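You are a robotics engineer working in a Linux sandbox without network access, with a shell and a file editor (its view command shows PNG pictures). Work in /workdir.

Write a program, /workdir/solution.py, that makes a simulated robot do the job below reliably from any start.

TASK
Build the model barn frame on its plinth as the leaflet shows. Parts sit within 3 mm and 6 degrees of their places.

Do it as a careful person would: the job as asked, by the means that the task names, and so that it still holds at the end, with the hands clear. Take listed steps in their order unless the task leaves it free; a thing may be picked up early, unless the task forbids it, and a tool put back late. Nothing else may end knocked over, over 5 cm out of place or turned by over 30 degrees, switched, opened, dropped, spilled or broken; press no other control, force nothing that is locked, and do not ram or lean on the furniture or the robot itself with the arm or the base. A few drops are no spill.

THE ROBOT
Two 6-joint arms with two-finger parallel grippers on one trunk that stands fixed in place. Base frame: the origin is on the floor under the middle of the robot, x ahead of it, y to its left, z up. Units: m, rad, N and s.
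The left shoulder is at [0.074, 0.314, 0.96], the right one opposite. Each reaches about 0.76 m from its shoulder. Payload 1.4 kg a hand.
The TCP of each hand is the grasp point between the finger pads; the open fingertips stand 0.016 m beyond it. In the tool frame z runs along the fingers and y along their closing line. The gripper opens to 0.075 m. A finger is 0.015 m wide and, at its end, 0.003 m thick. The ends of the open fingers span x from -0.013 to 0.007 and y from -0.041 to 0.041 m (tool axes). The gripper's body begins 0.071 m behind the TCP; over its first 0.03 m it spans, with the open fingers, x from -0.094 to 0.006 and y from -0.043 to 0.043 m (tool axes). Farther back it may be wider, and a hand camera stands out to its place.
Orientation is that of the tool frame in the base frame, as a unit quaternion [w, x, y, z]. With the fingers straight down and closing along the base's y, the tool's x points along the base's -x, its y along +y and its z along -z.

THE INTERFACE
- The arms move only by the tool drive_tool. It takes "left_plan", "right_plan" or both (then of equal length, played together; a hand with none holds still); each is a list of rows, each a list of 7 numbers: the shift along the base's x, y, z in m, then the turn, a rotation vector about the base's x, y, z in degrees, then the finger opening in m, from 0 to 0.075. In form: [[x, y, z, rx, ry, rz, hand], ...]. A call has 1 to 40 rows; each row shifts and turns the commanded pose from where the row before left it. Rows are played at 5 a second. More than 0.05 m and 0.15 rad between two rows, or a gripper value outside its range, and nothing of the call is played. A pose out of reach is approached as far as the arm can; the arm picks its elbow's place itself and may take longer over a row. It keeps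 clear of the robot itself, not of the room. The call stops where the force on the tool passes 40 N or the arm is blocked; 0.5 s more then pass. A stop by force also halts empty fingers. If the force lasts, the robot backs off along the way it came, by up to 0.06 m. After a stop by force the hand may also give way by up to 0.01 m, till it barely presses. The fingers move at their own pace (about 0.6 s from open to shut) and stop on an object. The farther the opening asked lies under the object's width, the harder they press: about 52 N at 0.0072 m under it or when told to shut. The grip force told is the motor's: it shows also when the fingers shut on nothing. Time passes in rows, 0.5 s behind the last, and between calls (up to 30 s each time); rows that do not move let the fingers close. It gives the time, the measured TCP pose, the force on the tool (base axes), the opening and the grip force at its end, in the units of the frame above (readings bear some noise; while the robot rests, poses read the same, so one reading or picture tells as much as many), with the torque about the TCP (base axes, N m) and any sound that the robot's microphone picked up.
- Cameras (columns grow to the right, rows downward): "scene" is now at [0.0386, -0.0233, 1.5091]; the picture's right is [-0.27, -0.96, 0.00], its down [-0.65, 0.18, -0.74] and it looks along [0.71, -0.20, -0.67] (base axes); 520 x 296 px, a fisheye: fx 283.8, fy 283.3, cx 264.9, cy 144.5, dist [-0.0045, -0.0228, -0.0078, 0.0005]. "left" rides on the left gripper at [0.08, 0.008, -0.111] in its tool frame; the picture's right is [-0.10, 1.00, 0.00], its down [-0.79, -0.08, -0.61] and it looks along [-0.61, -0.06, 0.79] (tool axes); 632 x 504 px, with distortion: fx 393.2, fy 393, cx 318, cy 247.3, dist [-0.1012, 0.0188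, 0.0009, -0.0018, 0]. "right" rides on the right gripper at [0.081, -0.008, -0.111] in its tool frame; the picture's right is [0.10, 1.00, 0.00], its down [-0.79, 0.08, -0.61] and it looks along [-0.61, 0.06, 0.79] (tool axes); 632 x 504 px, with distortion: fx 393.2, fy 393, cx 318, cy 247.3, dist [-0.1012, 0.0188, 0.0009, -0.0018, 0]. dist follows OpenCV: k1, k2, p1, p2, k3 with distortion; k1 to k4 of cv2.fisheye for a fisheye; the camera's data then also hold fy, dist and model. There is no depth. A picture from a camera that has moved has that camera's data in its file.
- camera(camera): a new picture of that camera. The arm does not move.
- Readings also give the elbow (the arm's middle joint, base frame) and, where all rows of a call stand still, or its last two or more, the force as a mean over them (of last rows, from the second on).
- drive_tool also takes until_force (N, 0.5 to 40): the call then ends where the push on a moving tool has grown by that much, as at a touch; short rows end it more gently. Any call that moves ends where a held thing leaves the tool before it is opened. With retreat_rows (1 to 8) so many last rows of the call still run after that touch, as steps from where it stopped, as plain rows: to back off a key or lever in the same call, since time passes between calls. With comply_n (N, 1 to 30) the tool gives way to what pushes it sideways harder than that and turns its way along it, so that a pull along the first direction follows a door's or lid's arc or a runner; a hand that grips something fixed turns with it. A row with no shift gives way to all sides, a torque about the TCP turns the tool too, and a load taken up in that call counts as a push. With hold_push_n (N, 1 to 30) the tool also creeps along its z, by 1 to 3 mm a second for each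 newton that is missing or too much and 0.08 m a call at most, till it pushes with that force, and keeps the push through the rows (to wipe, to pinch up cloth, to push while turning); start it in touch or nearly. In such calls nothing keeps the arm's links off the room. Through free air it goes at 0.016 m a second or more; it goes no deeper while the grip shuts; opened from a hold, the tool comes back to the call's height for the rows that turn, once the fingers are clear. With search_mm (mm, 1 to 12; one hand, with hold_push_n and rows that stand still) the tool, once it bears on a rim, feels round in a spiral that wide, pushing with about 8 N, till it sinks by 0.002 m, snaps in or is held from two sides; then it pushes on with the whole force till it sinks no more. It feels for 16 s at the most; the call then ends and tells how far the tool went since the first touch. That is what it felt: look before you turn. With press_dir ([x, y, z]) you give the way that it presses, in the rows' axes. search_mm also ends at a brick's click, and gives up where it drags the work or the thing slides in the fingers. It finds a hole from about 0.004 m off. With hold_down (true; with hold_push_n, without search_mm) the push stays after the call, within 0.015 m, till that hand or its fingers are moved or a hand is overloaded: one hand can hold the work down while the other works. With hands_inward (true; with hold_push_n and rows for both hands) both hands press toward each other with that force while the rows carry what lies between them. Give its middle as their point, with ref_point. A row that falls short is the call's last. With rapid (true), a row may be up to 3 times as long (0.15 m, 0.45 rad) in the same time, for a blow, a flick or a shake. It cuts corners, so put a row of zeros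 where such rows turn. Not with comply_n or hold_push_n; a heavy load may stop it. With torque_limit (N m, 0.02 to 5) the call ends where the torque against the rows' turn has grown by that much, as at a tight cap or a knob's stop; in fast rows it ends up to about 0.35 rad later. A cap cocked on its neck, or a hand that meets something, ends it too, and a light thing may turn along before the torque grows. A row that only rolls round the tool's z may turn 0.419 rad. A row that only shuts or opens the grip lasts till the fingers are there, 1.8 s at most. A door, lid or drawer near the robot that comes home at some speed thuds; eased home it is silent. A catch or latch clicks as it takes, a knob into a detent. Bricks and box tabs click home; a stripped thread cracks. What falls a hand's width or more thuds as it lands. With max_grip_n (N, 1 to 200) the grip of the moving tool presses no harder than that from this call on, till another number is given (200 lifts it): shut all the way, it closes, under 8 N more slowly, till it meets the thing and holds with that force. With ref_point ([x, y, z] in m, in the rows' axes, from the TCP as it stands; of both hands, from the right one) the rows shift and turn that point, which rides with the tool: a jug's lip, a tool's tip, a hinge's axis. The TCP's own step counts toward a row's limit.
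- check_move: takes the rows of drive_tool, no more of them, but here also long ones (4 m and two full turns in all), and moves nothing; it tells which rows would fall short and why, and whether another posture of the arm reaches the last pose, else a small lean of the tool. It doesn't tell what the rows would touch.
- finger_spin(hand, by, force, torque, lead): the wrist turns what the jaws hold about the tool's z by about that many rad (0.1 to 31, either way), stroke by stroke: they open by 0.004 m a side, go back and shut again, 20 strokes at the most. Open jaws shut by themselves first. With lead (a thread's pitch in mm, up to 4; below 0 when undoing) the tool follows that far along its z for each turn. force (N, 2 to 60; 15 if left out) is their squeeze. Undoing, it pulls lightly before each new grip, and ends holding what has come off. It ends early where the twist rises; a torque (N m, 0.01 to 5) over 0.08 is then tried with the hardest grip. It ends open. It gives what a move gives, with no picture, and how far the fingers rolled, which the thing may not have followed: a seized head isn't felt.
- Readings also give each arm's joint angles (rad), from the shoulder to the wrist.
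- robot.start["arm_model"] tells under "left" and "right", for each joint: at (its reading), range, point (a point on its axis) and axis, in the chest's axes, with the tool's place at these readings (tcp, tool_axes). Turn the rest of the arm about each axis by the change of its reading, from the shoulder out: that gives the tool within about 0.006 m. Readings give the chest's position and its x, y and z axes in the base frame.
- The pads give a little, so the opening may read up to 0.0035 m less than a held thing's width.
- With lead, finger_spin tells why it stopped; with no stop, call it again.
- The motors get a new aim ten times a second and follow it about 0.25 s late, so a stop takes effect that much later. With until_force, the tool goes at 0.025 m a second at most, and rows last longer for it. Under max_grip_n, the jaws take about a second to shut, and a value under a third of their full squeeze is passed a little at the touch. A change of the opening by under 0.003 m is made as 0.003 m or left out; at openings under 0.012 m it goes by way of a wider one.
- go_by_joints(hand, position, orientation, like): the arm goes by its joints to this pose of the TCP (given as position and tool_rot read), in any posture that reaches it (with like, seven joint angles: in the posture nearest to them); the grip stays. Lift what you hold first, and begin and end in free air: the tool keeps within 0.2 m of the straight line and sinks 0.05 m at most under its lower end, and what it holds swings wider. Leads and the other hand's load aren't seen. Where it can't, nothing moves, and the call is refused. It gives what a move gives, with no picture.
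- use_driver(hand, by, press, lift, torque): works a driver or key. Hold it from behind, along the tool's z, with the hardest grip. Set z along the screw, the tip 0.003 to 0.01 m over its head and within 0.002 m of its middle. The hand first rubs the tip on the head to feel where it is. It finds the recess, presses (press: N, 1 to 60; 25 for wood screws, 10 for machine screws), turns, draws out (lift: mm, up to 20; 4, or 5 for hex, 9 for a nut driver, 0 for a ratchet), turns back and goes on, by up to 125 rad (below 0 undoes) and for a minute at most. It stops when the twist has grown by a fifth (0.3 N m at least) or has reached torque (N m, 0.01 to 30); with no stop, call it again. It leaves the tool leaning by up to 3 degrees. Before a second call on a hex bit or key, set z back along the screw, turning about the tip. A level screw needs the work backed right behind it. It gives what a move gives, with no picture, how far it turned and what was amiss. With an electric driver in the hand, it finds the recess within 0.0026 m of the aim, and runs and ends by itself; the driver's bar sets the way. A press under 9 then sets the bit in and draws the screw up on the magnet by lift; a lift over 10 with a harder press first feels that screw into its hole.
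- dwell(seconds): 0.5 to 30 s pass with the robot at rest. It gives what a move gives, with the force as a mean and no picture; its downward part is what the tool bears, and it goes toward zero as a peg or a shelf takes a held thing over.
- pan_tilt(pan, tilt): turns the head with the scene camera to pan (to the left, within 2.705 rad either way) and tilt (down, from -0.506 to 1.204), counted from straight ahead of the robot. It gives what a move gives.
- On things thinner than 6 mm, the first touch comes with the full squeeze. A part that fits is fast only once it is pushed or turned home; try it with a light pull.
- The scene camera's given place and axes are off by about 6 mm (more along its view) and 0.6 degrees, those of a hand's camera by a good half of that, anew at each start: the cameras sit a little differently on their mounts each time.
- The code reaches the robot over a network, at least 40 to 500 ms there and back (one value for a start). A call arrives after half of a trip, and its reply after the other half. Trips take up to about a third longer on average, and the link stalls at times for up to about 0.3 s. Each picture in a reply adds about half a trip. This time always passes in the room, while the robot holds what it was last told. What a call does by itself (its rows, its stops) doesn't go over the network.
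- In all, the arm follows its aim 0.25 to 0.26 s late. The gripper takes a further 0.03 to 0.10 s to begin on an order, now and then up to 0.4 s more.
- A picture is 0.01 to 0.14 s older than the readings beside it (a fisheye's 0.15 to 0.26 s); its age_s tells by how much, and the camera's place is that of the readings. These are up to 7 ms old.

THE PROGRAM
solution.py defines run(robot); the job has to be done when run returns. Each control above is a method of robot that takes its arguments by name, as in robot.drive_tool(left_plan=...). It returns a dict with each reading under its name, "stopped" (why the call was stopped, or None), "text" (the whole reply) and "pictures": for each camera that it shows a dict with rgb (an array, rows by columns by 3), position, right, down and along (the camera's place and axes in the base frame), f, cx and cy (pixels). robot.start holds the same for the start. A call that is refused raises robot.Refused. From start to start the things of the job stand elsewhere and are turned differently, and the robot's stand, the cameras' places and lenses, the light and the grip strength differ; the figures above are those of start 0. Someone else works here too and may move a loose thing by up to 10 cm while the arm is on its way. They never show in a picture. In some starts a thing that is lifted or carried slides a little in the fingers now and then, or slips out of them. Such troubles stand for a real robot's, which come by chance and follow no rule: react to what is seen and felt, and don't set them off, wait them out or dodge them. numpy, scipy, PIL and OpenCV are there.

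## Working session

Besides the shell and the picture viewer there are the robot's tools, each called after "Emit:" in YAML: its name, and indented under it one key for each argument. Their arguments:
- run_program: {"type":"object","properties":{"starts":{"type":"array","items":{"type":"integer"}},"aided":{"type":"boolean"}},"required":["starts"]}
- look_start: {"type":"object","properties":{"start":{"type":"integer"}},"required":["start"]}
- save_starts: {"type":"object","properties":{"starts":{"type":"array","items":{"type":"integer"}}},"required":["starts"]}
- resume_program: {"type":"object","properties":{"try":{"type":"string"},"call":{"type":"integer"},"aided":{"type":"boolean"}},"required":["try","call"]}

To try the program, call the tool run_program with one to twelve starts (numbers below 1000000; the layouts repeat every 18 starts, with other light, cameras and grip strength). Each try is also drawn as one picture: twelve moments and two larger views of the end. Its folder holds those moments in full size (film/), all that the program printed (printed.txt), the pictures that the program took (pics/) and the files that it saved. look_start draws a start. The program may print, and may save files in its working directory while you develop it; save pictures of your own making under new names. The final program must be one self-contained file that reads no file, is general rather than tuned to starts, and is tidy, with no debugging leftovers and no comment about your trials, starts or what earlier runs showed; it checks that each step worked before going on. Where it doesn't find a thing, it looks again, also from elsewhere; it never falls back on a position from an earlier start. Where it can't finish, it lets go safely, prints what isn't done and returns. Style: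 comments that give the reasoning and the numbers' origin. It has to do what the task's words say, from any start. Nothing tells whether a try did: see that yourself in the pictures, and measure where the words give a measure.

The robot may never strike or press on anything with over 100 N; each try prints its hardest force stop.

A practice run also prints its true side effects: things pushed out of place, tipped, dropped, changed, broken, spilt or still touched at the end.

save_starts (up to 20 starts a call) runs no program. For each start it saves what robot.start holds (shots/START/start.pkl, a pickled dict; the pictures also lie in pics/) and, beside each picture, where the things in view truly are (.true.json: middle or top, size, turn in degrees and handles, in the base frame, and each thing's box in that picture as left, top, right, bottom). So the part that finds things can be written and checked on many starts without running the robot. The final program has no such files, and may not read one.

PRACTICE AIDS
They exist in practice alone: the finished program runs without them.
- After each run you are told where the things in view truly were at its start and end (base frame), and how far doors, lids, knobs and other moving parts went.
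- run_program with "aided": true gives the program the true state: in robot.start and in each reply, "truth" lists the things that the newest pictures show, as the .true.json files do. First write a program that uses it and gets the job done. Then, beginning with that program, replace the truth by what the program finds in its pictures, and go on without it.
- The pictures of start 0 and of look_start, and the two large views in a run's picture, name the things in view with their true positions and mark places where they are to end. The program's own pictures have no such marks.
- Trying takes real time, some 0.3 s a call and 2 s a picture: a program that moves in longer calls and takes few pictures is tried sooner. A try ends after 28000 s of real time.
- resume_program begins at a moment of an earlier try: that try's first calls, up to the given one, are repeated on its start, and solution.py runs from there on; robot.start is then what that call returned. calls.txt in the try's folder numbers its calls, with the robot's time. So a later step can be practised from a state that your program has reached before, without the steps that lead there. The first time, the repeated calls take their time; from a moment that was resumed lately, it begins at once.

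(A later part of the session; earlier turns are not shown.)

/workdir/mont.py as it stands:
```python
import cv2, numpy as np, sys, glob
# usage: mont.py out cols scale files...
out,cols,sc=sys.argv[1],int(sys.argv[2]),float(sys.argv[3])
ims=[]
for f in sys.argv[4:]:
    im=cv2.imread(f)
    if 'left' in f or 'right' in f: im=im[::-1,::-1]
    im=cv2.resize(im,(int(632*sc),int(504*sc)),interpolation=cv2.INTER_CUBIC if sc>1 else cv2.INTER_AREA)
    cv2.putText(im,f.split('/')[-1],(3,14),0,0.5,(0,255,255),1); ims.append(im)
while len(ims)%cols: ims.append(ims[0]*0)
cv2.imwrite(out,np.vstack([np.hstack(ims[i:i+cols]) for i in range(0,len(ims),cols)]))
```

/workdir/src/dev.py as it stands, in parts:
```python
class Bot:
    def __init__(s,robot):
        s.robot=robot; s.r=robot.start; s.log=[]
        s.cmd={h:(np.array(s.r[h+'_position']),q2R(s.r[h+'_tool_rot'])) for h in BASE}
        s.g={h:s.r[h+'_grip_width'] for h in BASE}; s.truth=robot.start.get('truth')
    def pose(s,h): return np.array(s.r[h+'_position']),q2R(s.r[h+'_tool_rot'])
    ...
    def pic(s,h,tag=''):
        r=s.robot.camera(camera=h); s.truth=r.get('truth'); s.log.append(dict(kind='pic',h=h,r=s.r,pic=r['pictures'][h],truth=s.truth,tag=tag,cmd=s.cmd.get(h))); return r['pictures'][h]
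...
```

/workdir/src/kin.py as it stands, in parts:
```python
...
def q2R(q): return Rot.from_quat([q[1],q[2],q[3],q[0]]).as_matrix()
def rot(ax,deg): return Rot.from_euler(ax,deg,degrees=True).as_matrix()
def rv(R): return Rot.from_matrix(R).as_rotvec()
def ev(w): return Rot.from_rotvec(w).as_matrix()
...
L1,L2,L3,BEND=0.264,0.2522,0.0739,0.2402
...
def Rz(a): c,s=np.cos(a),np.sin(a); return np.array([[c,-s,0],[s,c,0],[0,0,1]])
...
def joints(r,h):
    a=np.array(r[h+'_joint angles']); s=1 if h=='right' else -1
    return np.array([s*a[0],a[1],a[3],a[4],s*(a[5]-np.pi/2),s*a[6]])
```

```bash
cd /workdir; head -40 runs/005_start9/printed.txt; cat runs/005_start9/calls.txt | sed -n '1,12p;80,100p'
```

```text
0 0.03 [ 22.2 -22.1  18.7   9.8   1.6 -11.8] [-5.3, -3.1, -0.1] [0.01, 0.04, 0.01]
0 0.034 [ 23.1 -21.3  17.5  10.2   1.8 -11. ] [-5.8, -4.2, -1.3] [-0.04, 0.03, 0.05]
0 0.038 [ 26.5 -19.6  13.5  14.   -0.5 -13.7] [-6.4, -3.7, -1.2] [-0.04, 0.04, 0.03]
0 0.03 [ 25.1 -20.8  15.6   9.1   0.2 -13.2] [-5.4, -2.6, -0.4] [-0.02, 0.04, 0.01]
0 0.02 [ 22.2 -22.   18.9   1.2   1.3 -12.3] [-6.4, -3.0, -0.1] [-0.03, 0.01, 0.06]
0 0.01 [ 16.5 -21.3  15.7   4.1   2.5 -11.9] [-5.2, -1.5, 0.6] [-0.03, 0.03, 0.08]
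0 0.0 [  5.2 -18.1  13.7   4.8   0.5 -12.7] [-7.4, -3.0, -1.0] [-0.07, -0.02, 0.04]
0 -0.01 [ -2.1 -18.3  13.5   5.6   1.7 -11.8] [-6.4, -2.7, -0.7] [0.01, 0.02, 0.03]
0 -0.02 [-11.9 -19.   14.8   3.7   2.9 -10.9] [-5.5, -1.3, 0.7] [-0.04, 0.0, 0.04]
0 -0.03 [-21.9 -18.2  13.5   4.2   1.6 -10.5] [-6.9, -2.3, -0.3] [-0.02, 0.03, 0.08]
0 -0.034 [-26.1 -20.1  17.    1.1   3.4 -10.6] [-5.0, -1.6, -0.3] [-0.01, 0.03, 0.05]
0 0 [ -3.2 -19.5  15.3   1.2   2.8  -8.6] [-2.9, -2.7, 0.7] [-0.01, 0.05, 0.07]
1 0.03 [-3.6  8.  17.   0.5  1.  -7.8] [-5.9, -2.4, 0.6] [-0.07, -0.01, -0.03]
1 0.034 [-3.5 10.4 14.6  2.5  0.6 -7.7] [-4.8, -2.3, 0.9] [-0.03, 0.03, 0.01]
1 0.038 [ -3.9  22.2   9.7   3.9   0.6 -10.1] [-5.6, -3.2, 0.6] [-0.03, 0.01, 0.03]
1 0.03 [-3.7 22.   8.7  5.   0.6 -9.9] [-5.5, -3.5, -1.2] [0.06, 0.0, 0.02]
1 0.02 [ -3.9  21.1   8.3   4.4   1.  -10.2] [-2.9, -1.7, -0.8] [-0.04, 0.04, 0.02]
1 0.01 [ -4.2  21.8   5.5   6.5   0.9 -10.5] [-3.7, -1.9, -1.6] [0.02, -0.06, 0.0]
1 0.0 [ -3.7  20.1   7.6   4.2   1.5 -10. ] [-1.0, -1.1, -1.9] [-0.02, 0.02, 0.02]
1 -0.01 [-3.9 18.8  7.8  3.3  2.  -8.3] [3.8, 2.0, -1.8] [-0.05, 0.03, -0.01]
1 -0.02 [-4.  11.5  2.1  4.   2.5 -8.9] [2.6, 2.2, -3.0] [-0.01, -0.04, 0.02]
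1 -0.03 [-3.1  0.9  1.7  4.6  2.7 -8.5] [1.5, 0.0, -1.8] [-0.03, 0.02, 0.04]
1 -0.034 [ -4.7 -10.6   2.1   3.2   0.8  -9.8] [6.2, 2.5, -0.4] [-0.07, 0.05, -0.01]
1 0 [ -2.9 -10.4   6.1  -3.1   1.6  -8.6] [3.9, 0.5, 1.7] [-0.05, 0.05, 0.01]
2 0.03 [-3.2 -9.6 22.1 -3.1  2.3 -8.1] [1.2, 0.5, 1.5] [-0.04, 0.0, 0.01]
2 0.034 [-2.7 -8.5 25.5 -1.5  3.2 -7.7] [1.3, 1.2, 1.3] [-0.01, -0.01, -0.03]
2 0.038 [-2.9 -9.4 31.3 -2.4  2.3 -7.8] [2.8, 0.2, 2.1] [-0.03, 0.0, 0.02]
2 0.03 [-2.2 -9.  30.9 -0.4  1.8 -9. ] [-3.2, -1.7, -0.2] [0.0, -0.06, 0.02]
2 0.02 [-1.9 -8.4 29.5  0.4  1.9 -8.7] [-3.1, -2.8, -0.6] [-0.02, -0.01, 0.01]
2 0.01 [-2.4 -7.4 17.6  0.9  1.8 -9.7] [-4.7, -4.0, -1.3] [0.01, -0.01, -0.01]
2 0.0 [-2.9 -8.1 12.1 -1.1  1.6 -8.2] [-5.6, -3.8, -1.2] [-0.01, -0.02, -0.01]
2 -0.01 [-2.1 -8.3  2.3 -1.   3.8 -8.1] [-4.0, -3.3, -1.4] [0.01, -0.07, 0.03]
2 -0.02 [-2.4 -9.  -7.  -1.6  1.9 -8.1] [-2.7, -2.8, -1.0] [-0.01, 0.01, 0.03]
2 -0.03 [ -2.6  -7.5 -15.1   0.4   0.6  -8.6] [-4.0, -2.6, -1.2] [-0.01, -0.01, -0.01]
2 -0.034 [ -2.8  -7.3 -21.6   1.    1.8  -9. ] [-3.0, -0.9, -1.3] [-0.01, 0.01, 0.0]
2 0 [-3.4 -8.2 -4.6 -0.9  0.8 -9. ] [2.1, 1.4, 2.1] [-0.04, 0.06, -0.01]
3 0.03 [ -3.2  -7.1  -4.9  18.8   0.5 -10.3] [0.2, 0.1, 0.3] [0.04, -0.02, -0.01]
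3 0.034 [-2.3 -8.3  0.3 19.3  1.9 -9. ] [0.2, -1.0, 0.3] [0.04, -0.08, 0.0]
3 0.038 [-1.4 -7.2 -2.5 27.4  2.9 -8.2] [-0.4, -0.2, 1.0] [0.01, -0.04, 0.02]
3 0.03 [-1.1 -7.9 -1.1 26.6  2.9 -8. ] [1.5, 0.8, 0.5] [0.0, 0.03, 0.08]
1 4.8 s drive_tool
2 6.6 s drive_tool
3 12.0 s drive_tool
4 13.3 s drive_tool
5 14.5 s drive_tool
6 15.7 s drive_tool
7 16.9 s drive_tool
8 18.1 s drive_tool
9 19.3 s drive_tool
10 20.5 s drive_tool
11 21.7 s drive_tool
12 22.9 s drive_tool
80 113.8 s drive_tool
81 113.9 s camera
82 118.0 s drive_tool
83 118.0 s camera
84 126.3 s drive_tool
85 126.4 s camera
86 131.5 s drive_tool
87 131.6 s camera
88 134.2 s drive_tool
89 134.3 s camera
90 140.0 s drive_tool
91 140.1 s camera
92 145.9 s drive_tool
93 146.0 s camera
94 151.7 s drive_tool
95 151.8 s camera
96 154.7 s drive_tool
97 154.8 s camera
98 158.6 s drive_tool
99 158.7 s camera
100 162.4 s drive_tool
```

```bash
cd /workdir; F=($(ls runs/005_start9/pics/*.png | grep -v 000_)); python3 mont.py tmp/a.png 6 0.5 ${F[@]:0:32}; cat > crop.py <<'E'
import cv2, numpy as np, sys
# crop.py out scale gamma file:x0,y0,x1,y1 ... (coordinates in the flipped picture)
out,sc,gam=sys.argv[1],float(sys.argv[2]),float(sys.argv[3]); ims=[]
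for a in sys.argv[4:]:
    f,b=a.split(':'); x0,y0,x1,y1=map(int,b.split(','))
    im=cv2.imread(f)
    if 'scene' not in f: im=im[::-1,::-1]
    im=((im[y0:y1,x0:x1]/255.)**gam*255).astype(np.uint8)
    ims.append(cv2.resize(im,None,fx=sc,fy=sc,interpolation=cv2.INTER_CUBIC))
H=max(i.shape[0] for i in ims)
cv2.imwrite(out,np.hstack([np.pad(i,((0,H-i.shape[0]),(0,4),(0,0))) for i in ims]))
E
P=runs/004_start9/pics; python3 crop.py tmp/b.png 5 0.8 $P/007_right.png:180,400,310,504 $P/012_right.png:210,310,340,440 $P/009_right.png:0,180,110,300
```

```text
(no output)
```

View /workdir/tmp/a.png

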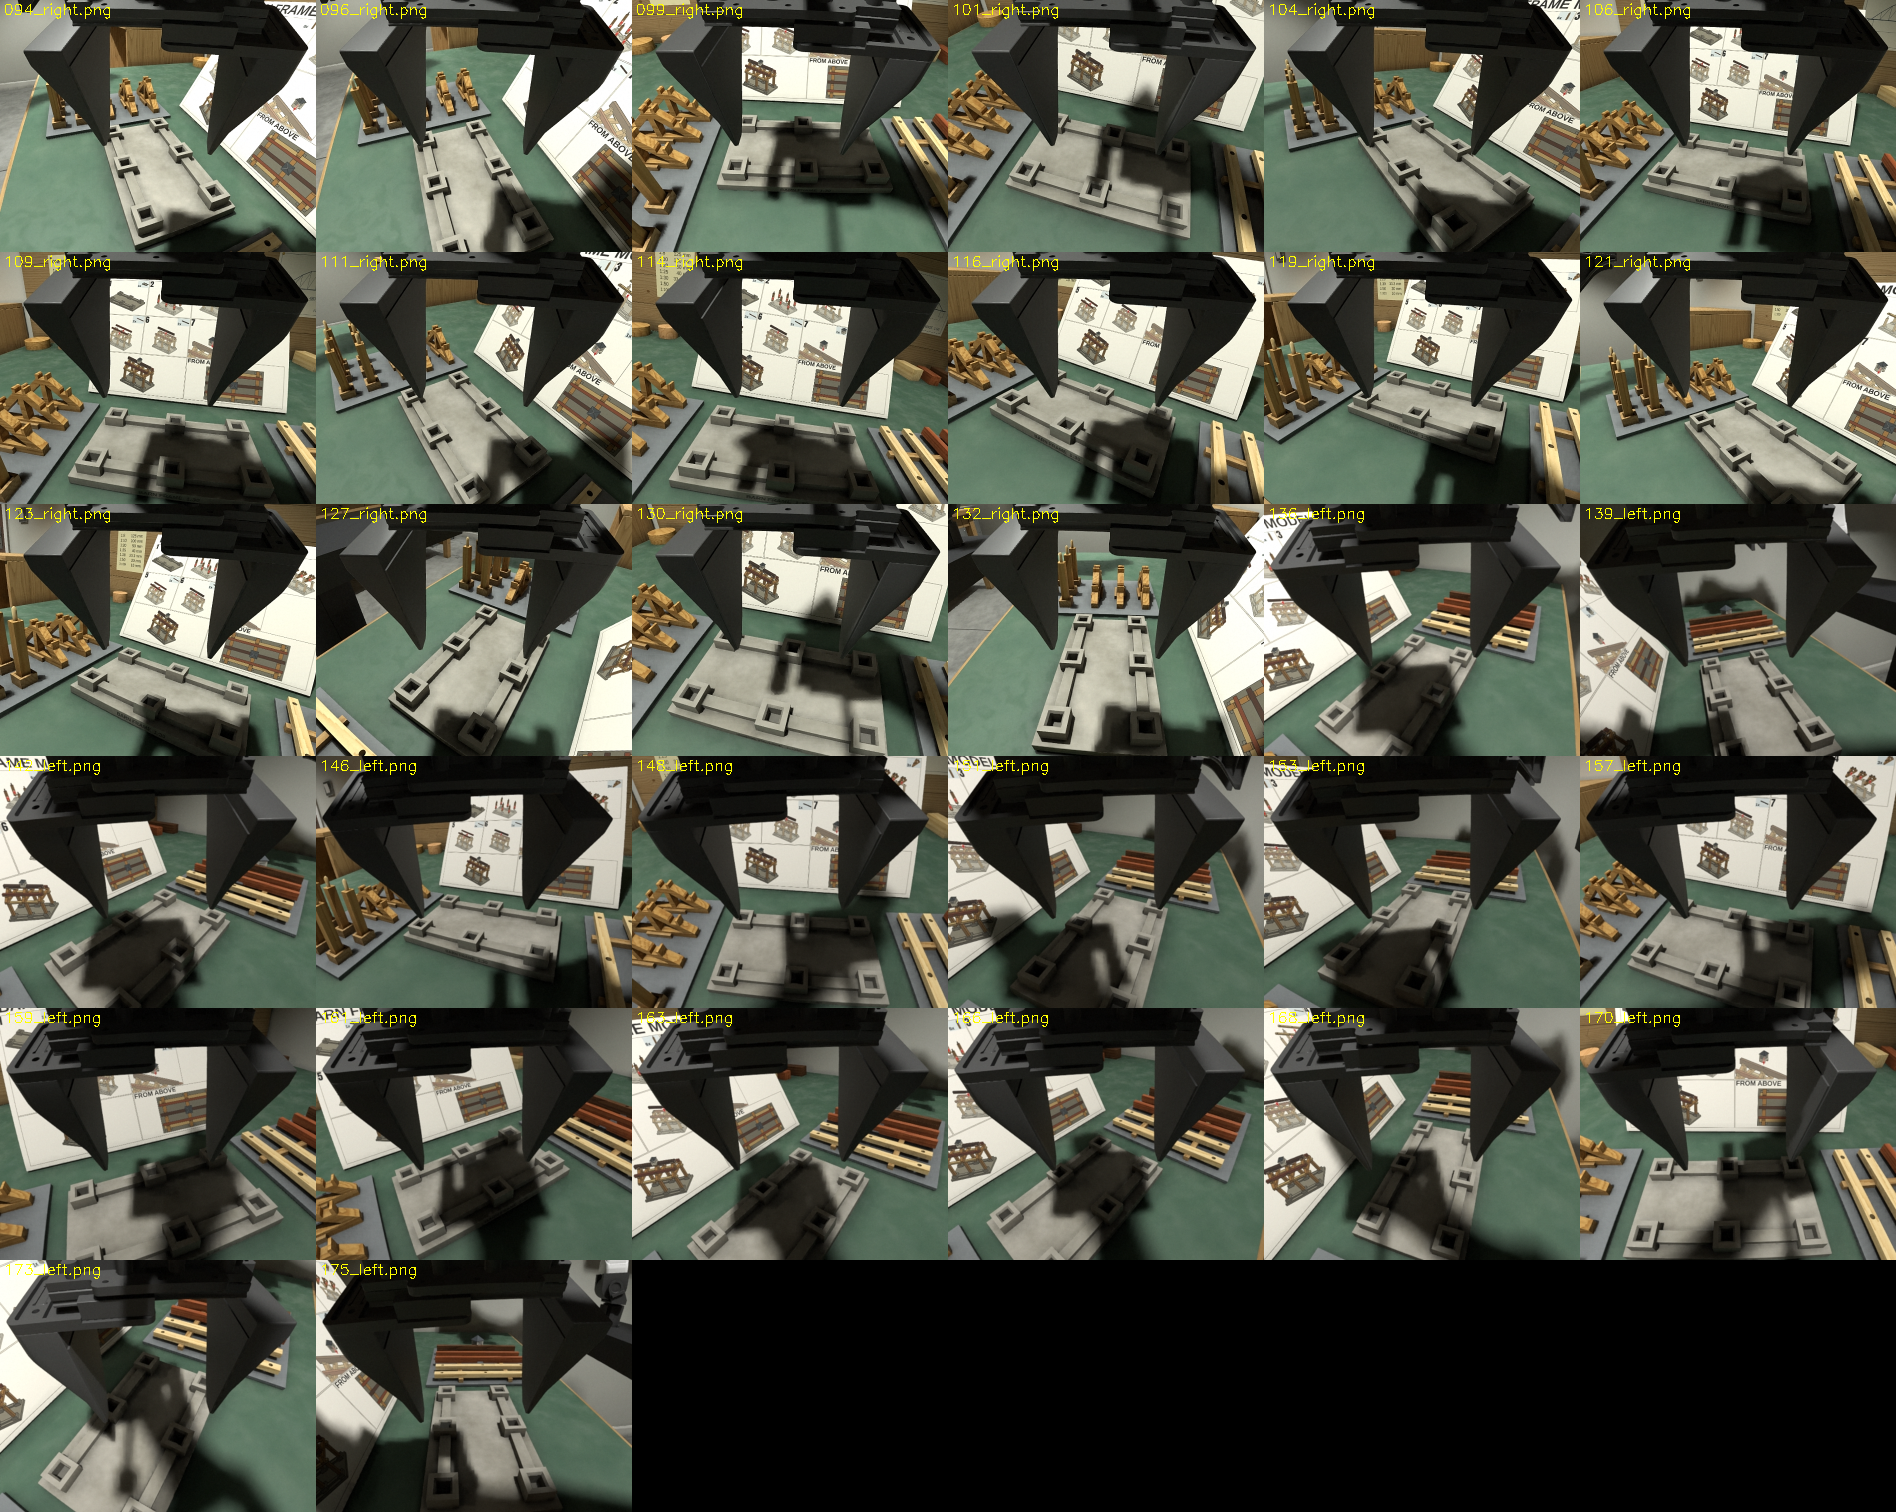

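View /workdir/tmp/b.png

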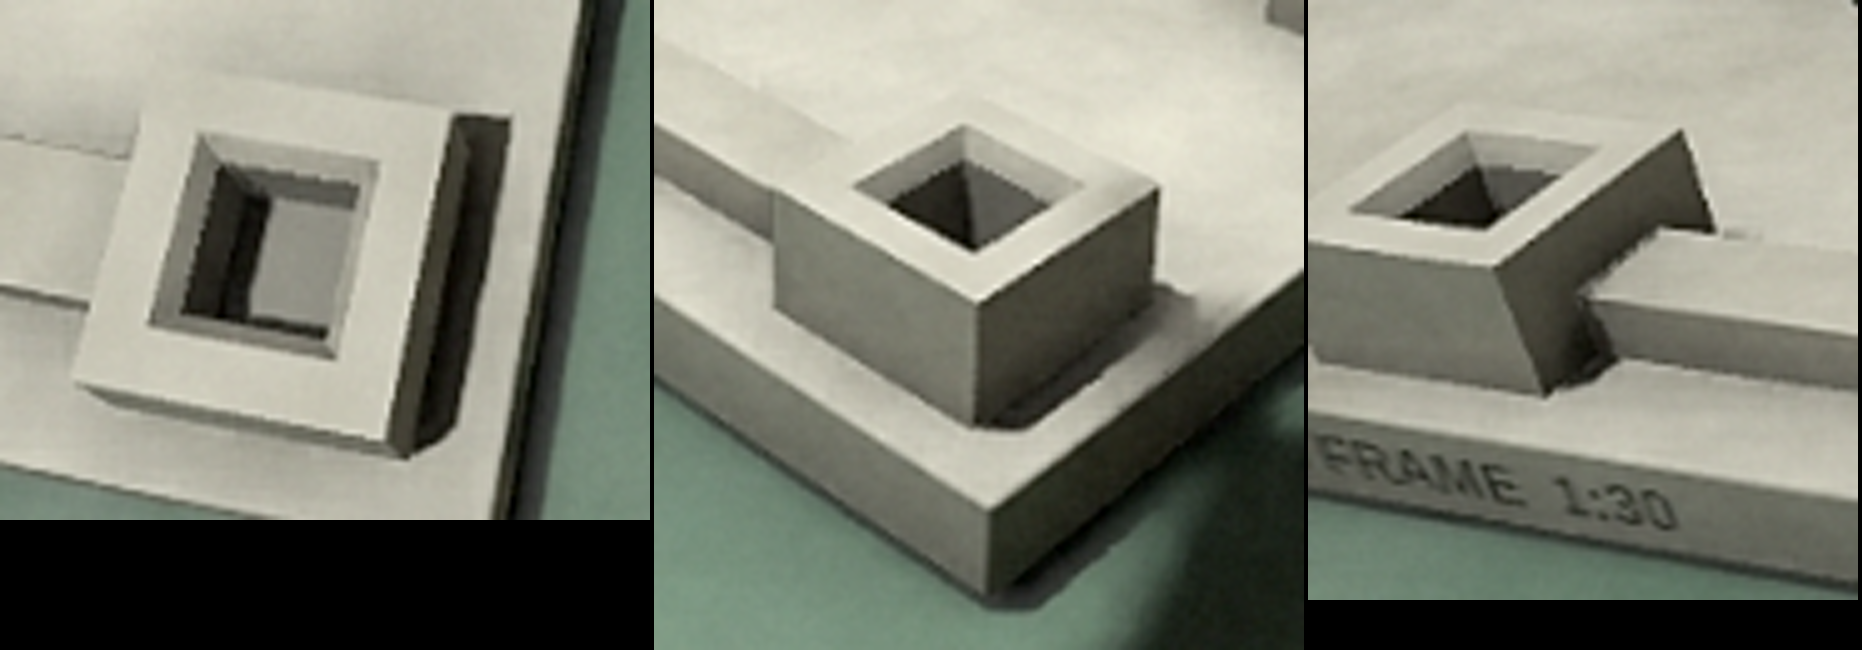

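```bash
cd /workdir
cat > src/vis0.py <<'E'
from scipy.spatial import ConvexHull
def T4(R=np.eye(3),p=(0,0,0)):
    T=np.eye(4); T[:3,:3]=R; T[:3,3]=p; return T
def inv(T): return T4(T[:3,:3].T,-T[:3,:3].T@T[:3,3])
def ap(T,P): return np.asarray(P)@T[:3,:3].T+T[:3,3]
def step(d): return T4(ev(d[3:]),d[:3])
def box(x0,x1,y0,y1,z0,z1): return np.array([[x,y,z] for x in (x0,x1) for y in (y0,y1) for z in (z0,z1)],float)
def cbox(x,y,z0,z1,at=(0,0)): return box(at[0]-x/2,at[0]+x/2,at[1]-y/2,at[1]+y/2,z0,z1)
def prism(xz,w): return np.array([[x,y,z] for x,z in xz for y in (-w/2,w/2)],float)
def lathe(rz,at=(0,0),n=12):
    a=np.arange(n)*2*np.pi/n
    return np.array([[at[0]+r*np.cos(t),at[1]+r*np.sin(t),z] for r,z in rz for t in a])
def turned(P,k): return P@Rz(k*np.pi/2).T
class Shape:
    def __init__(s,solids,gap=0.002):
        s.solids=[]; V=[];ia=[];ib=[];fr=[]; n=0
        for P,mat in solids:
            P=np.asarray(P,float)/1000; H=ConvexHull(P)
            eq=H.equations; _,first,face=np.unique(np.round(eq/[1e-3,1e-3,1e-3,1e-5])+0.,axis=0,return_index=True,return_inverse=True)
            c=(P.min(0)+P.max(0))/2
            s.solids.append((eq[first],c,np.linalg.norm(P-c,axis=1).max(),mat))
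            for i,nb in enumerate(H.neighbors):
                for j in nb:
                    if j>i and eq[i,:3]@eq[j,:3]<0.9999:
                        a,b=np.intersect1d(H.simplices[i],H.simplices[j]); k=max(1,int(round(np.linalg.norm(P[a]-P[b])/gap)))
                        ia+=[n+a]*k; ib+=[n+b]*k; fr+=list((np.arange(k)+.5)/k)
            V.append(P); n+=len(P)
        s.V=np.vstack(V); s.ia,s.ib,s.fr=np.array(ia),np.array(ib),np.array(fr)[:,None]
        s.pts=s.V[s.ia]*(1-s.fr)+s.V[s.ib]*s.fr
        s.tan=s.V[s.ib]-s.V[s.ia]; s.tan/=np.linalg.norm(s.tan,axis=1)[:,None]
class View:
    def __init__(s,pic):
        s.T=T4(Rot.from_matrix(np.c_[pic['right'],pic['down'],pic['along']]).as_matrix(),pic['position']); s.T0=s.T.copy()
        s.f=np.array([pic['f'],pic['fy']]); s.c=np.array([pic['cx'],pic['cy']]); s.k=np.array(pic['dist'],float); s.fish=pic['model']=='fisheye'
        s.rgb=pic['rgb']; s.size=np.array(s.rgb.shape[1::-1])
        s.log=np.log(cv2.GaussianBlur(s.rgb.astype(np.float32),(0,0),0.7)+12)
    def pix(s,X):
        x=X[...,:2]/np.maximum(X[...,2:],1e-3); r2=(x*x).sum(-1,keepdims=True); k=s.k
        if s.fish:
            r=np.sqrt(r2)+1e-9; t=np.arctan(r); t2=t*t
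            x=x*t*(1+t2*(k[0]+t2*(k[1]+t2*(k[2]+t2*k[3]))))/r
        else:
            a,b=x[...,:1],x[...,1:]; r2=np.minimum(r2,4)
            x=x*(1+r2*(k[0]+r2*(k[1]+r2*k[4])))+np.concatenate([2*k[2]*a*b+k[3]*(r2+2*a*a),k[2]*(r2+2*b*b)+2*k[3]*a*b],-1)
        return x*s.f+s.c
    def project(s,P): return s.pix(ap(inv(s.T),P))
    def ray(s,uv):
        uv=np.asarray(uv,float).reshape(-1,1,2); K=np.array([[s.f[0],0,s.c[0]],[0,s.f[1],s.c[1]],[0,0,1]])
        x=cv2.fisheye.undistortPoints(uv,K,s.k) if s.fish else cv2.undistortPointsIter(uv,K,s.k,None,None,(3,30,1e-6))
        return np.c_[x[:,0],np.ones(len(x))]
    def onplane(s,uv,z):
        d=s.ray(uv)@s.T[:3,:3].T; return s.T[:3,3]+d*((z-s.T[2,3])/d[:,2])[:,None]
def cast(items,D):
    """items: (shape, pose in the camera frame); D: rays"""
    D=D/np.linalg.norm(D,axis=1)[:,None]; n=len(D)
    depth=np.full(n,9.); who=np.full(n,-1); mat=np.full(n,-1); nor=np.zeros((n,3))
    for i,(shape,T) in enumerate(items):
        d=D@T[:3,:3]; o=-T[:3,:3].T@T[:3,3]
        for eq,c,r,m in shape.solids:
            v=c-o; L2=v@v-r*r
            k=np.nonzero(d@v>np.sqrt(L2))[0] if L2>0 else np.arange(n)
            if not len(k): continue
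            den=d[k]@eq[:,:3].T; t=-(eq[:,:3]@o+eq[:,3])/np.where(np.abs(den)<1e-12,1e-12,den)
            tin=np.where(den<0,t,-9); f=tin.argmax(1); tin=tin.max(1)
            hit=(tin<np.where(den<0,9,t).min(1))&(tin>0)&(tin<depth[k]); k=k[hit]
            depth[k]=tin[hit]; who[k]=i; mat[k]=m; nor[k]=eq[f[hit],:3]@T[:3,:3].T
    return depth,who,mat,nor
def edges(view,items,use,minpx=2.5):
    """visible edge samples of items[i], i in use"""
    own=np.concatenate([np.full(len(items[i][0].pts),i) for i in use]); idx=np.concatenate([np.arange(len(items[i][0].pts)) for i in use])
    X=np.vstack([ap(items[i][1],items[i][0].pts) for i in use]); Tn=np.vstack([items[i][0].tan@items[i][1][:3,:3].T for i in use])
    uv=view.pix(X); ok=(X[:,2]>0.02)&(uv>4).all(1)&(uv<view.size-5).all(1)&(np.abs(X[:,:2])<2*X[:,2:]).all(1)
    own,idx,X,Tn,uv=own[ok],idx[ok],X[ok],Tn[ok],uv[ok]
    r=np.linalg.norm(X,axis=1); U=X/r[:,None]; S=np.cross(U,Tn); sl=np.linalg.norm(S,axis=1); S/=sl[:,None]+1e-9
    e=0.5/view.f[0]; n=len(X)
    d,w,m,N=cast(items,np.vstack([U+e*S,U-e*S])); da,db=d[:n],d[n:]
    tol=0.0004+4*e*r
    on=(np.minimum(da,db)>r-tol)&(((np.abs(da-r)<tol)&(w[:n]==own))|((np.abs(db-r)<tol)&(w[n:]==own)))
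    cosn=(N[:n]*N[n:]).sum(1); jump=np.abs(da-db)>0.003+2*tol
    ok=on&(sl>0.15)&((m[:n]!=m[n:])|(cosn<0.82)|jump)
    t=view.pix(X+1e-4*Tn)-uv; nrm=np.c_[t[:,1],-t[:,0]]/(np.linalg.norm(t,axis=1)[:,None]+1e-12)
    nrm*=np.sign(((view.pix(X+1e-4*S)-uv)*nrm).sum(1))[:,None]
    E=dict(own=own,idx=idx,X=X,uv=uv,n=nrm,ma=m[:n],mb=m[n:],na=N[:n],nb=N[n:],cos=cosn,wa=w[:n],wb=w[n:])
    k=np.nonzero(ok)[0]
    cell=np.c_[np.floor(uv[k]/minpx),np.round(np.arctan2(nrm[k,1],nrm[k,0])%np.pi/0.8)]
    k=k[np.sort(np.unique(cell,axis=0,return_index=True)[1])]
    return {a:v[k] for a,v in E.items()}
def profile(view,E,L,ds=0.5):
    ts=np.arange(-L-1,L+1+1e-6,ds); t=np.c_[-E['n'][:,1],E['n'][:,0]]; P=0
    for a in (-1.2,0,1.2):
        m=((E['uv']+a*t)[:,None]+ts[None,:,None]*E['n'][:,None]).astype(np.float32)
        P=P+cv2.remap(view.log,m[...,0],m[...,1],cv2.INTER_LINEAR,borderMode=cv2.BORDER_REPLICATE)/3
    k=int(round(1/ds)); return ts[k:-k],P[:,2*k:]-P[:,:-2*k]
def jac(view,E,F):
    """normal shift per twist given in frame F (pose in the camera frame)"""
    X=E['X']; G=np.stack([((view.pix(X+1e-5*a)-view.pix(X-1e-5*a))*E['n']).sum(1)/2e-5 for a in np.eye(3)],1)
    return np.c_[G@F[:3,:3],np.cross(X-F[:3,3],G)@F[:3,:3]]
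def draw(view,E,sc=2,gam=0.7,box=None,col=(0,0,255)):
    im=((view.rgb[...,::-1]/255.)**gam*255).astype(np.uint8); im=cv2.resize(im,None,fx=sc,fy=sc,interpolation=cv2.INTER_CUBIC)
    for p in E['uv']: 
        x,y=np.round((p+.5)*sc-.5).astype(int); im[y:y+max(1,sc//2),x:x+max(1,sc//2)]=col
    if not view.fish: im=im[::-1,::-1]
    if box is not None: im=im[box[1]*sc:box[3]*sc,box[0]*sc:box[2]*sc]
    return np.ascontiguousarray(im)
E
cat > src/geo0.py <<'E'
TABLE,STONE,TRAY,OAK,PINE,RED,BROWN,HOLE,GRIP,SLATE,WHITE=range(11)
G=dict(px=96.,py=48.,slab=12.,so=30.,mouth=18.6,hole=14.6,ch=3.,floor=12.,sw=14.,sh=20.,st=30.)
def plinth(g):
    S=[(cbox(240,140,0,g['slab']),STONE)]
    o,m,h,t=g['so']/2,g['mouth']/2,g['hole']/2,g['st']
    wall=np.array([[r,s*r,z] for r,z in ((o,g['slab']),(o,t),(m,t),(h,t-g['ch']),(h,g['slab'])) for s in (-1,1)])
    for y in (-g['py'],g['py']):
        for x in (-g['px'],0,g['px']): S+=[(turned(wall,k)+[x,y,0],STONE) for k in range(4)]
        for x in (-g['px']/2,g['px']/2): S.append((cbox(g['px']-g['so'],g['sw'],g['slab'],g['sh'],(x,y)),STONE))
    return S
def fingers(w):
    f=np.array([[x,y,z] for x,y,z in [(7,0,17),(-13,0,17),(7,5,17),(-13,5,17),(7,0,-72),(-70,0,-72),(7,40,-72),(-70,40,-72)]],float)
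    return [((f+[0,w*500-1,0])*[1,s,1],GRIP) for s in (-1,1)]+[(box(-95,7,-70,70,-100,-66),GRIP)]
E
cat > t1.py <<'E'
exec(open('src/kin.py').read());exec(open('src/vis0.py').read());exec(open('src/geo0.py').read())
log=[l for l in pickle.load(open('runs/005_start9/log.pkl','rb')) if l['kind']=='pic']
P=T4(rot('z',-91),[.477,.015,.74]); sh=Shape(plinth(G)); ims=[]
for l in log[3:32:8]:
    v=View(l['pic']); h=l['h']; tool=T4(q2R(l['r'][h+'_tool_rot']),l['r'][h+'_position'])
    it=[(sh,inv(v.T)@P),(Shape(fingers(0.075)),inv(v.T)@tool)]
    E=edges(v,it,[0,1]); ims.append(draw(v,E,1))
cv2.imwrite('tmp/a.png',np.vstack([np.hstack(ims[:2]),np.hstack(ims[2:])]))
E
time python3 t1.py
```

```text
real	0m0.748s
user	0m0.709s
sys	0m0.142s
```

View /workdir/tmp/a.png

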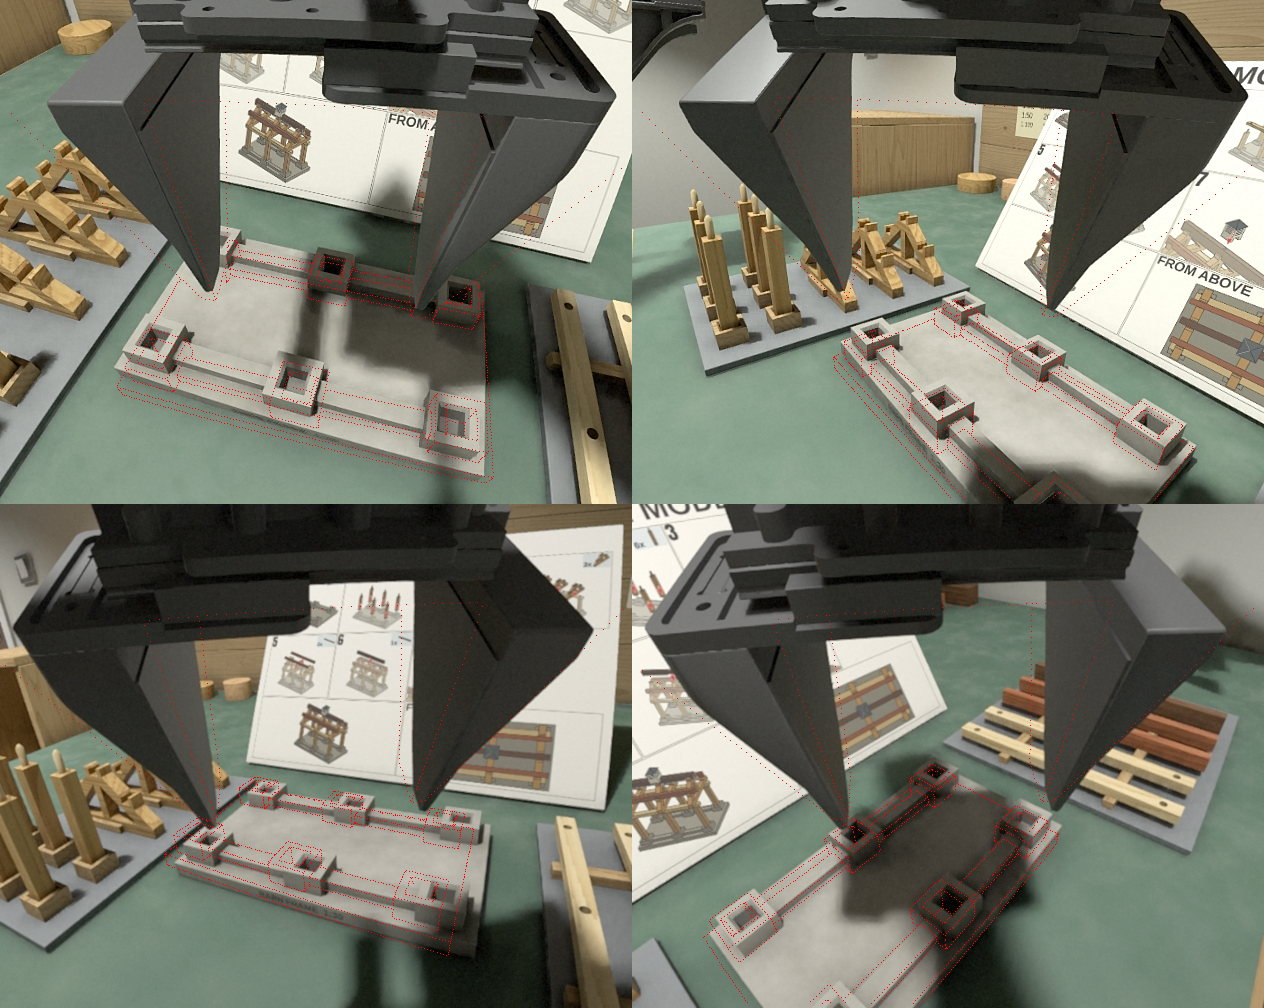

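```bash
cd /workdir; cat > src/fit0.py <<'E'
def ridges(view):
    if hasattr(view,'rid'): return view.rid
    gx=cv2.Sobel(view.log,cv2.CV_32F,1,0)/4; gy=cv2.Sobel(view.log,cv2.CV_32F,0,1)/4
    a,b,c=[cv2.GaussianBlur(v.mean(2),(0,0),0.8) for v in (gx*gx,gy*gy,gx*gy)]
    ang=0.5*np.arctan2(2*c,a-b); g=np.sqrt(np.hypot(a-b,2*c))
    y,x=np.indices(g.shape,np.float32); dx,dy=np.cos(ang),np.sin(ang)
    top=(g>=cv2.remap(g,x+dx,y+dy,1))&(g>=cv2.remap(g,x-dx,y-dy,1))
    s=top*g*g/(g*g+0.1**2)
    M=[s*np.clip(2*np.cos(2*(ang-k*np.pi/8))-1,0,1) for k in range(8)]
    view.rid={}
    for sg in (2,5):
        out=[]
        for m in M:
            m=m.astype(np.float32); o=0
            for r in (0.5,1,1.5): k=2*int(round(r*sg))+1; o=o+cv2.dilate(m,cv2.getStructuringElement(cv2.MORPH_ELLIPSE,(k,k)))/3
            out.append(cv2.GaussianBlur(o,(0,0),sg/3))
        view.rid[sg]=np.array(out)
    return view.rid
def coarse(view,E,F,C,rng=np.random.default_rng(0)):
    k=rng.permutation(len(E['X']))[:350]; X=E['X'][k]; uv=E['uv'][k]; n=E['n'][k]
    o=np.round(np.arctan2(n[:,1],n[:,0])/(np.pi/8)).astype(int)%8
    J=np.stack([jac(view,dict(X=X,n=np.tile(a,(len(X),1))),F) for a in np.eye(2)],1)
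    w,V=np.linalg.eigh(C); Lc=V*np.sqrt(np.maximum(w,0)); A=(J@Lc).astype(np.float32)
    def score(Z,sg):
        p=np.round(uv+np.einsum('nij,kj->kni',A,Z.astype(np.float32),optimize=True)).astype(int)
        return ridges(view)[sg][o,p[...,1].clip(0,view.size[1]-1),p[...,0].clip(0,view.size[0]-1)].mean(1)-0.002*(Z*Z).sum(1)
    H=np.einsum('nij,nik->jk',A,A)/len(A); w,V=np.linalg.eigh(H); w=np.maximum(w,1e-9)
    Z=rng.normal(size=(4000,6)); s=score(Z,5); Z=Z[np.argsort(-s)[:40]]
    for sg,px in ((5,3),(5,2),(2,1.5),(2,1),(2,0.6),(2,0.4)):
        Zn=Z[:,None]+(rng.normal(size=(len(Z),30,6))*np.minimum(px/np.sqrt(w),0.6))@V.T; Zn[:,0]=Z
        s=score(Zn.reshape(-1,6),sg).reshape(len(Z),30); Z=Zn[np.arange(len(Z)),s.argmax(1)]; s=s.max(1)
    return Lc@Z[s.argmax()],s.max()
def measure(view,E,L,sg):
    ts,D=profile(view,E,L); g=np.sqrt((D*D).mean(2)); m=g[:,1:-1]
    pk=(m>g[:,:-2])&(m>=g[:,2:]); off=0.25*(g[:,:-2]-g[:,2:])/np.minimum(g[:,:-2]-2*m+g[:,2:],-1e-6)
    t=ts[1:-1]+np.where(pk,off,0); w=pk*m*m/(m*m+0.1**2)*np.exp(-t*t/2/sg**2); k=w.argmax(1); i=np.arange(len(k))
    return t[i,k],w[i,k]
def fitcam(view,things,use,C,held=(),do_coarse=True):
    items=lambda:[(s,inv(view.T)@T) for s,T in things]+list(held)
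    s=0
    if do_coarse:
        d,s=coarse(view,edges(view,items(),use),np.eye(4),C); view.T=view.T@inv(step(d))
    for sg in (2.5,1.5,1,1,0.8):
        E=edges(view,items(),use); t,w=measure(view,E,4,sg); J=jac(view,E,np.eye(4)); d=np.zeros(6)
        for _ in range(4):
            ww=w/(1+((t-J@d)/sg*1.5)**2)
            d=np.linalg.solve(J.T@(J*ww[:,None])+np.linalg.inv(C),J.T@(ww*t))
        view.T=view.T@inv(step(d))
    return E,t-J@d,w,s
CC=np.diag([.005]*3+[.035]*3)**2
def refine(views,build,g,names,things_of,rounds=4,verbose=True,sg=1.0,fixcam=False):
    """views: (view, held); build(g)-> list of (solids,pose)"""
    for rd in range(rounds):
        base=[(Shape(s),T) for s,T in build(g)]
        dV=[]
        for nme in names:
            g2=dict(g); g2[nme]+=0.01
            dV.append([(ap(T2,np.vstack([np.asarray(p)/1000 for p,_ in s2]))-ap(T,sh.V))/0.01 for (s2,T2),(sh,T) in zip(build(g2),base)])
        H=np.eye(len(names))*0.3; b=np.zeros(len(names)); tot=[]
        for v,held,use in views:
            if fixcam:
                E=edges(v,[(s,inv(v.T)@T) for s,T in base]+list(held),use); t,w=measure(v,E,4,sg)
            else: E,t,w,_=fitcam(v,base,use,CC,held,False)
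            t,w=measure(v,E,4,sg); w=w/(1+(t/sg)**2)
            J=jac(v,E,np.eye(4)); Gw=J[:,:3]@v.T[:3,:3].T; Jg=np.zeros((len(t),len(names)))
            for i in use:
                k=E['own']==i; sh=base[i][0]; ix=E['idx'][k]
                for j in range(len(names)):
                    d=dV[j][i]; Jg[k,j]=((d[sh.ia[ix]]*(1-sh.fr[ix])+d[sh.ib[ix]]*sh.fr[ix])*Gw[k]).sum(1)
            A=np.c_[Jg,J]; M=A.T@(A*w[:,None]); r=A.T@(w*t); n=len(names)
            K=M[:n,n:]@np.linalg.inv(M[n:,n:]+np.linalg.inv(CC))*(not fixcam)
            H+=M[:n,:n]-K@M[n:,:n]; b+=r[:n]-K@r[n:]; tot.append((w.mean(),np.sqrt((w*t*t).sum()/w.sum())))
        d=np.linalg.solve(H,b)
        for nme,x in zip(names,d): g[nme]+=x*1.3
        if verbose: print(np.mean(tot,0).round(3),{k:round(float(g[k]),2) for k in names})
E
cat > t1.py <<'E'
for f in ('kin','vis0','geo0','fit0'): exec(open(f'src/{f}.py').read())
log=[l for l in pickle.load(open('runs/005_start9/log.pkl','rb')) if l['kind']=='pic']
P=T4(rot('z',-91),[.477,.015,.74]); sh=Shape(plinth(G)); ims=[]; views=[]
for l in log:
    v=View(l['pic']); h=l['h']; tool=T4(q2R(l['r'][h+'_tool_rot']),l['r'][h+'_position'])
    held=[(Shape(fingers(0.075)),inv(v.T)@tool)]
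    E,t,w,s=fitcam(v,[(sh,P)],[0],CC,held); del v.rid
    views.append((v,held,[0]))
    print(h,round(s,2),w.mean().round(2),len(w))
refine(views,lambda g:[(plinth(g),P)],G,['px','py','slab','so','mouth','hole','ch','sw','sh','st'],None,rounds=5)
sh=Shape(plinth(G))
for l,(v,held,_) in zip(log,views):
    E,t,w,s=fitcam(v,[(sh,P)],[0],CC,held); del v.rid
    D=inv(v.T0)@v.T; h=l['h']; tool=T4(q2R(l['r'][h+'_tool_rot']),l['r'][h+'_position']); D=inv(tool)@v.T@inv(v.T0)@tool
    print(h,w.mean().round(2),(D[:3,3]*1000).round(1),np.degrees(rv(D[:3,:3])).round(2),joints(l['r'],h).round(2))
    l['T']=v.T; l['T0']=v.T0
    ims.append(draw(v,E,1))
pickle.dump([{k:v for k,v in l.items() if k!='pic'} for l in log],open('tmp/cal9.pkl','wb'))
ims=ims[3::8]
cv2.imwrite('tmp/a.png',np.vstack([np.hstack(ims[:2]),np.hstack(ims[2:])]))
E
time python3 t1.py | tail -38
```

```text
left 0.64 0.57 1197
[0.501 0.487] {'px': 95.9, 'py': 47.94, 'slab': 11.81, 'so': 30.13, 'mouth': 17.87, 'hole': 14.21, 'ch': 3.2, 'sw': 13.89, 'sh': 19.51, 'st': 28.24}
[0.635 0.356] {'px': 95.94, 'py': 47.96, 'slab': 11.55, 'so': 30.19, 'mouth': 17.86, 'hole': 14.21, 'ch': 3.07, 'sw': 13.89, 'sh': 19.2, 'st': 27.67}
[0.644 0.345] {'px': 95.96, 'py': 47.97, 'slab': 11.48, 'so': 30.19, 'mouth': 17.88, 'hole': 14.24, 'ch': 3.14, 'sw': 13.9, 'sh': 19.1, 'st': 27.56}
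[0.644 0.344] {'px': 95.96, 'py': 47.97, 'slab': 11.46, 'so': 30.19, 'mouth': 17.88, 'hole': 14.26, 'ch': 3.1, 'sw': 13.91, 'sh': 19.08, 'st': 27.54}
[0.645 0.344] {'px': 95.96, 'py': 47.97, 'slab': 11.46, 'so': 30.19, 'mouth': 17.88, 'hole': 14.26, 'ch': 3.11, 'sw': 13.91, 'sh': 19.07, 'st': 27.54}
right 0.75 [ 5.5 -2.2  5.5] [-1.17  0.5  -2.16] [ 0.48  0.42  1.62  0.78 -0.18 -0.52]
right 0.76 [ 4.6 -3.   4.8] [-1.34  0.32 -2.3 ] [ 0.55  0.82  0.92  1.23 -0.13 -0.52]
right 0.68 [ 1.  -6.4  7.7] [ 0.93  1.15 -2.66] [0.84 0.77 1.08 1.15 0.17 0.97]
right 0.71 [ 2.2 -4.1  5.3] [ 0.17  1.12 -2.73] [0.68 0.95 0.76 1.34 0.07 0.57]
right 0.72 [ 5.6 -1.5  6. ] [-0.99  0.97 -2.74] [ 0.62  0.39  1.83  0.48 -0.07 -0.19]
right 0.68 [ 3.9 -6.4  6.8] [ 0.4   1.29 -3.02] [0.82 0.38 1.69 0.73 0.26 0.71]
right 0.71 [ 2.8 -7.   7.2] [ 0.53  1.13 -3.17] [0.86 0.57 1.43 0.76 0.36 0.82]
right 0.74 [ 4.3 -1.1  5.9] [-1.06  0.84 -2.69] [ 0.56  0.57  1.34  0.96 -0.07 -0.26]
right 0.71 [ 2.7 -6.5  7.7] [ 0.68  1.18 -3.31] [0.88 0.69 1.24 0.97 0.48 0.92]
right 0.69 [ 5.4 -3.5  6.4] [-0.2   1.26 -3.24] [0.73 0.42 1.76 0.56 0.24 0.37]
right 0.78 [ 4.4 -6.7  6.4] [ 0.19  1.28 -2.95] [0.82 0.22 2.02 0.46 0.18 0.47]
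right 0.74 [ 5.6 -1.9  5. ] [-0.76  1.   -2.72] [ 0.66  0.26  1.89  0.45 -0.09 -0.09]
right 0.73 [ 5.2 -6.2  6.3] [-0.06  1.3  -3.2 ] [0.85 0.32 1.88 0.43 0.3  0.44]
right 0.73 [1.  0.8 6.4] [-1.45 -0.9  -2.47] [ 0.51  0.99  0.7   1.39 -0.17 -1.46]
right 0.7 [ 2.4 -6.5  7. ] [ 0.18  1.46 -2.62] [0.67 0.96 0.81 1.2  0.11 0.6 ]
right 0.73 [2.9 0.5 6.4] [-1.63 -0.07 -2.36] [ 0.49  0.84  0.99  1.18 -0.22 -0.98]
left 0.65 [0.5 5.2 3.6] [0.44 1.48 0.65] [-0.56  0.35  1.7   0.72  0.12  0.36]
left 0.7 [-3.   0.6  2.9] [1.34 0.08 0.11] [-0.27  0.86  0.9   1.28  0.51  1.45]
left 0.64 [0.4 5.8 4.2] [0.45 1.64 0.58] [-0.53  0.37  1.78  0.55  0.16  0.2 ]
left 0.67 [-8.5  6.7  8. ] [-1.69  0.35  1.55] [-1.03  0.68  1.24  1.2  -0.52 -1.54]
left 0.65 [-5.6  5.8  4.2] [-1.2   1.42  1.23] [-0.66  0.7   1.06  1.21 -0.16 -0.84]
left 0.65 [-0.7  1.7  3.9] [0.98 1.29 0.44] [-0.39  0.5   1.58  0.74  0.33  0.62]
left 0.66 [0.6 3.9 3.3] [0.95 1.25 0.24] [-0.41  0.33  1.88  0.52  0.31  0.61]
left 0.66 [-7.5  7.3  6.2] [-1.55  0.98  1.19] [-0.76  0.86  0.87  1.27 -0.27 -1.15]
left 0.61 [-1.7  5.3  5.6] [-0.53  1.8   1.35] [-0.66  0.66  1.33  0.84 -0.17 -0.4 ]
left 0.63 [-1.9  7.9  5.4] [-0.33  1.81  0.96] [-0.66  0.38  1.74  0.68 -0.12 -0.21]
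left 0.67 [-0.7  3.   3.9] [0.35 1.63 0.89] [-0.58  0.49  1.5   0.77  0.06  0.23]
left 0.62 [-0.6  6.3  3.8] [0.39 1.65 0.74] [-0.66  0.51  1.45  0.9   0.02  0.13]
left 0.71 [-2.1  2.   3.6] [0.96 1.22 0.73] [-0.47  0.61  1.32  1.    0.12  0.66]
left 0.66 [-6.6  7.6  4. ] [-0.97  1.66  0.83] [-0.64  0.95  0.73  1.31 -0.08 -0.71]
left 0.67 [-1.9  3.5  4. ] [0.66 1.62 0.89] [-0.63  0.96  0.84  1.29 -0.    0.36]
left 0.68 [-1.7  1.   4. ] [1.53 0.54 0.22] [-0.34  0.85  1.02  1.17  0.41  1.21]
real	0m26.188s
user	0m39.176s
sys	0m0.928s
```

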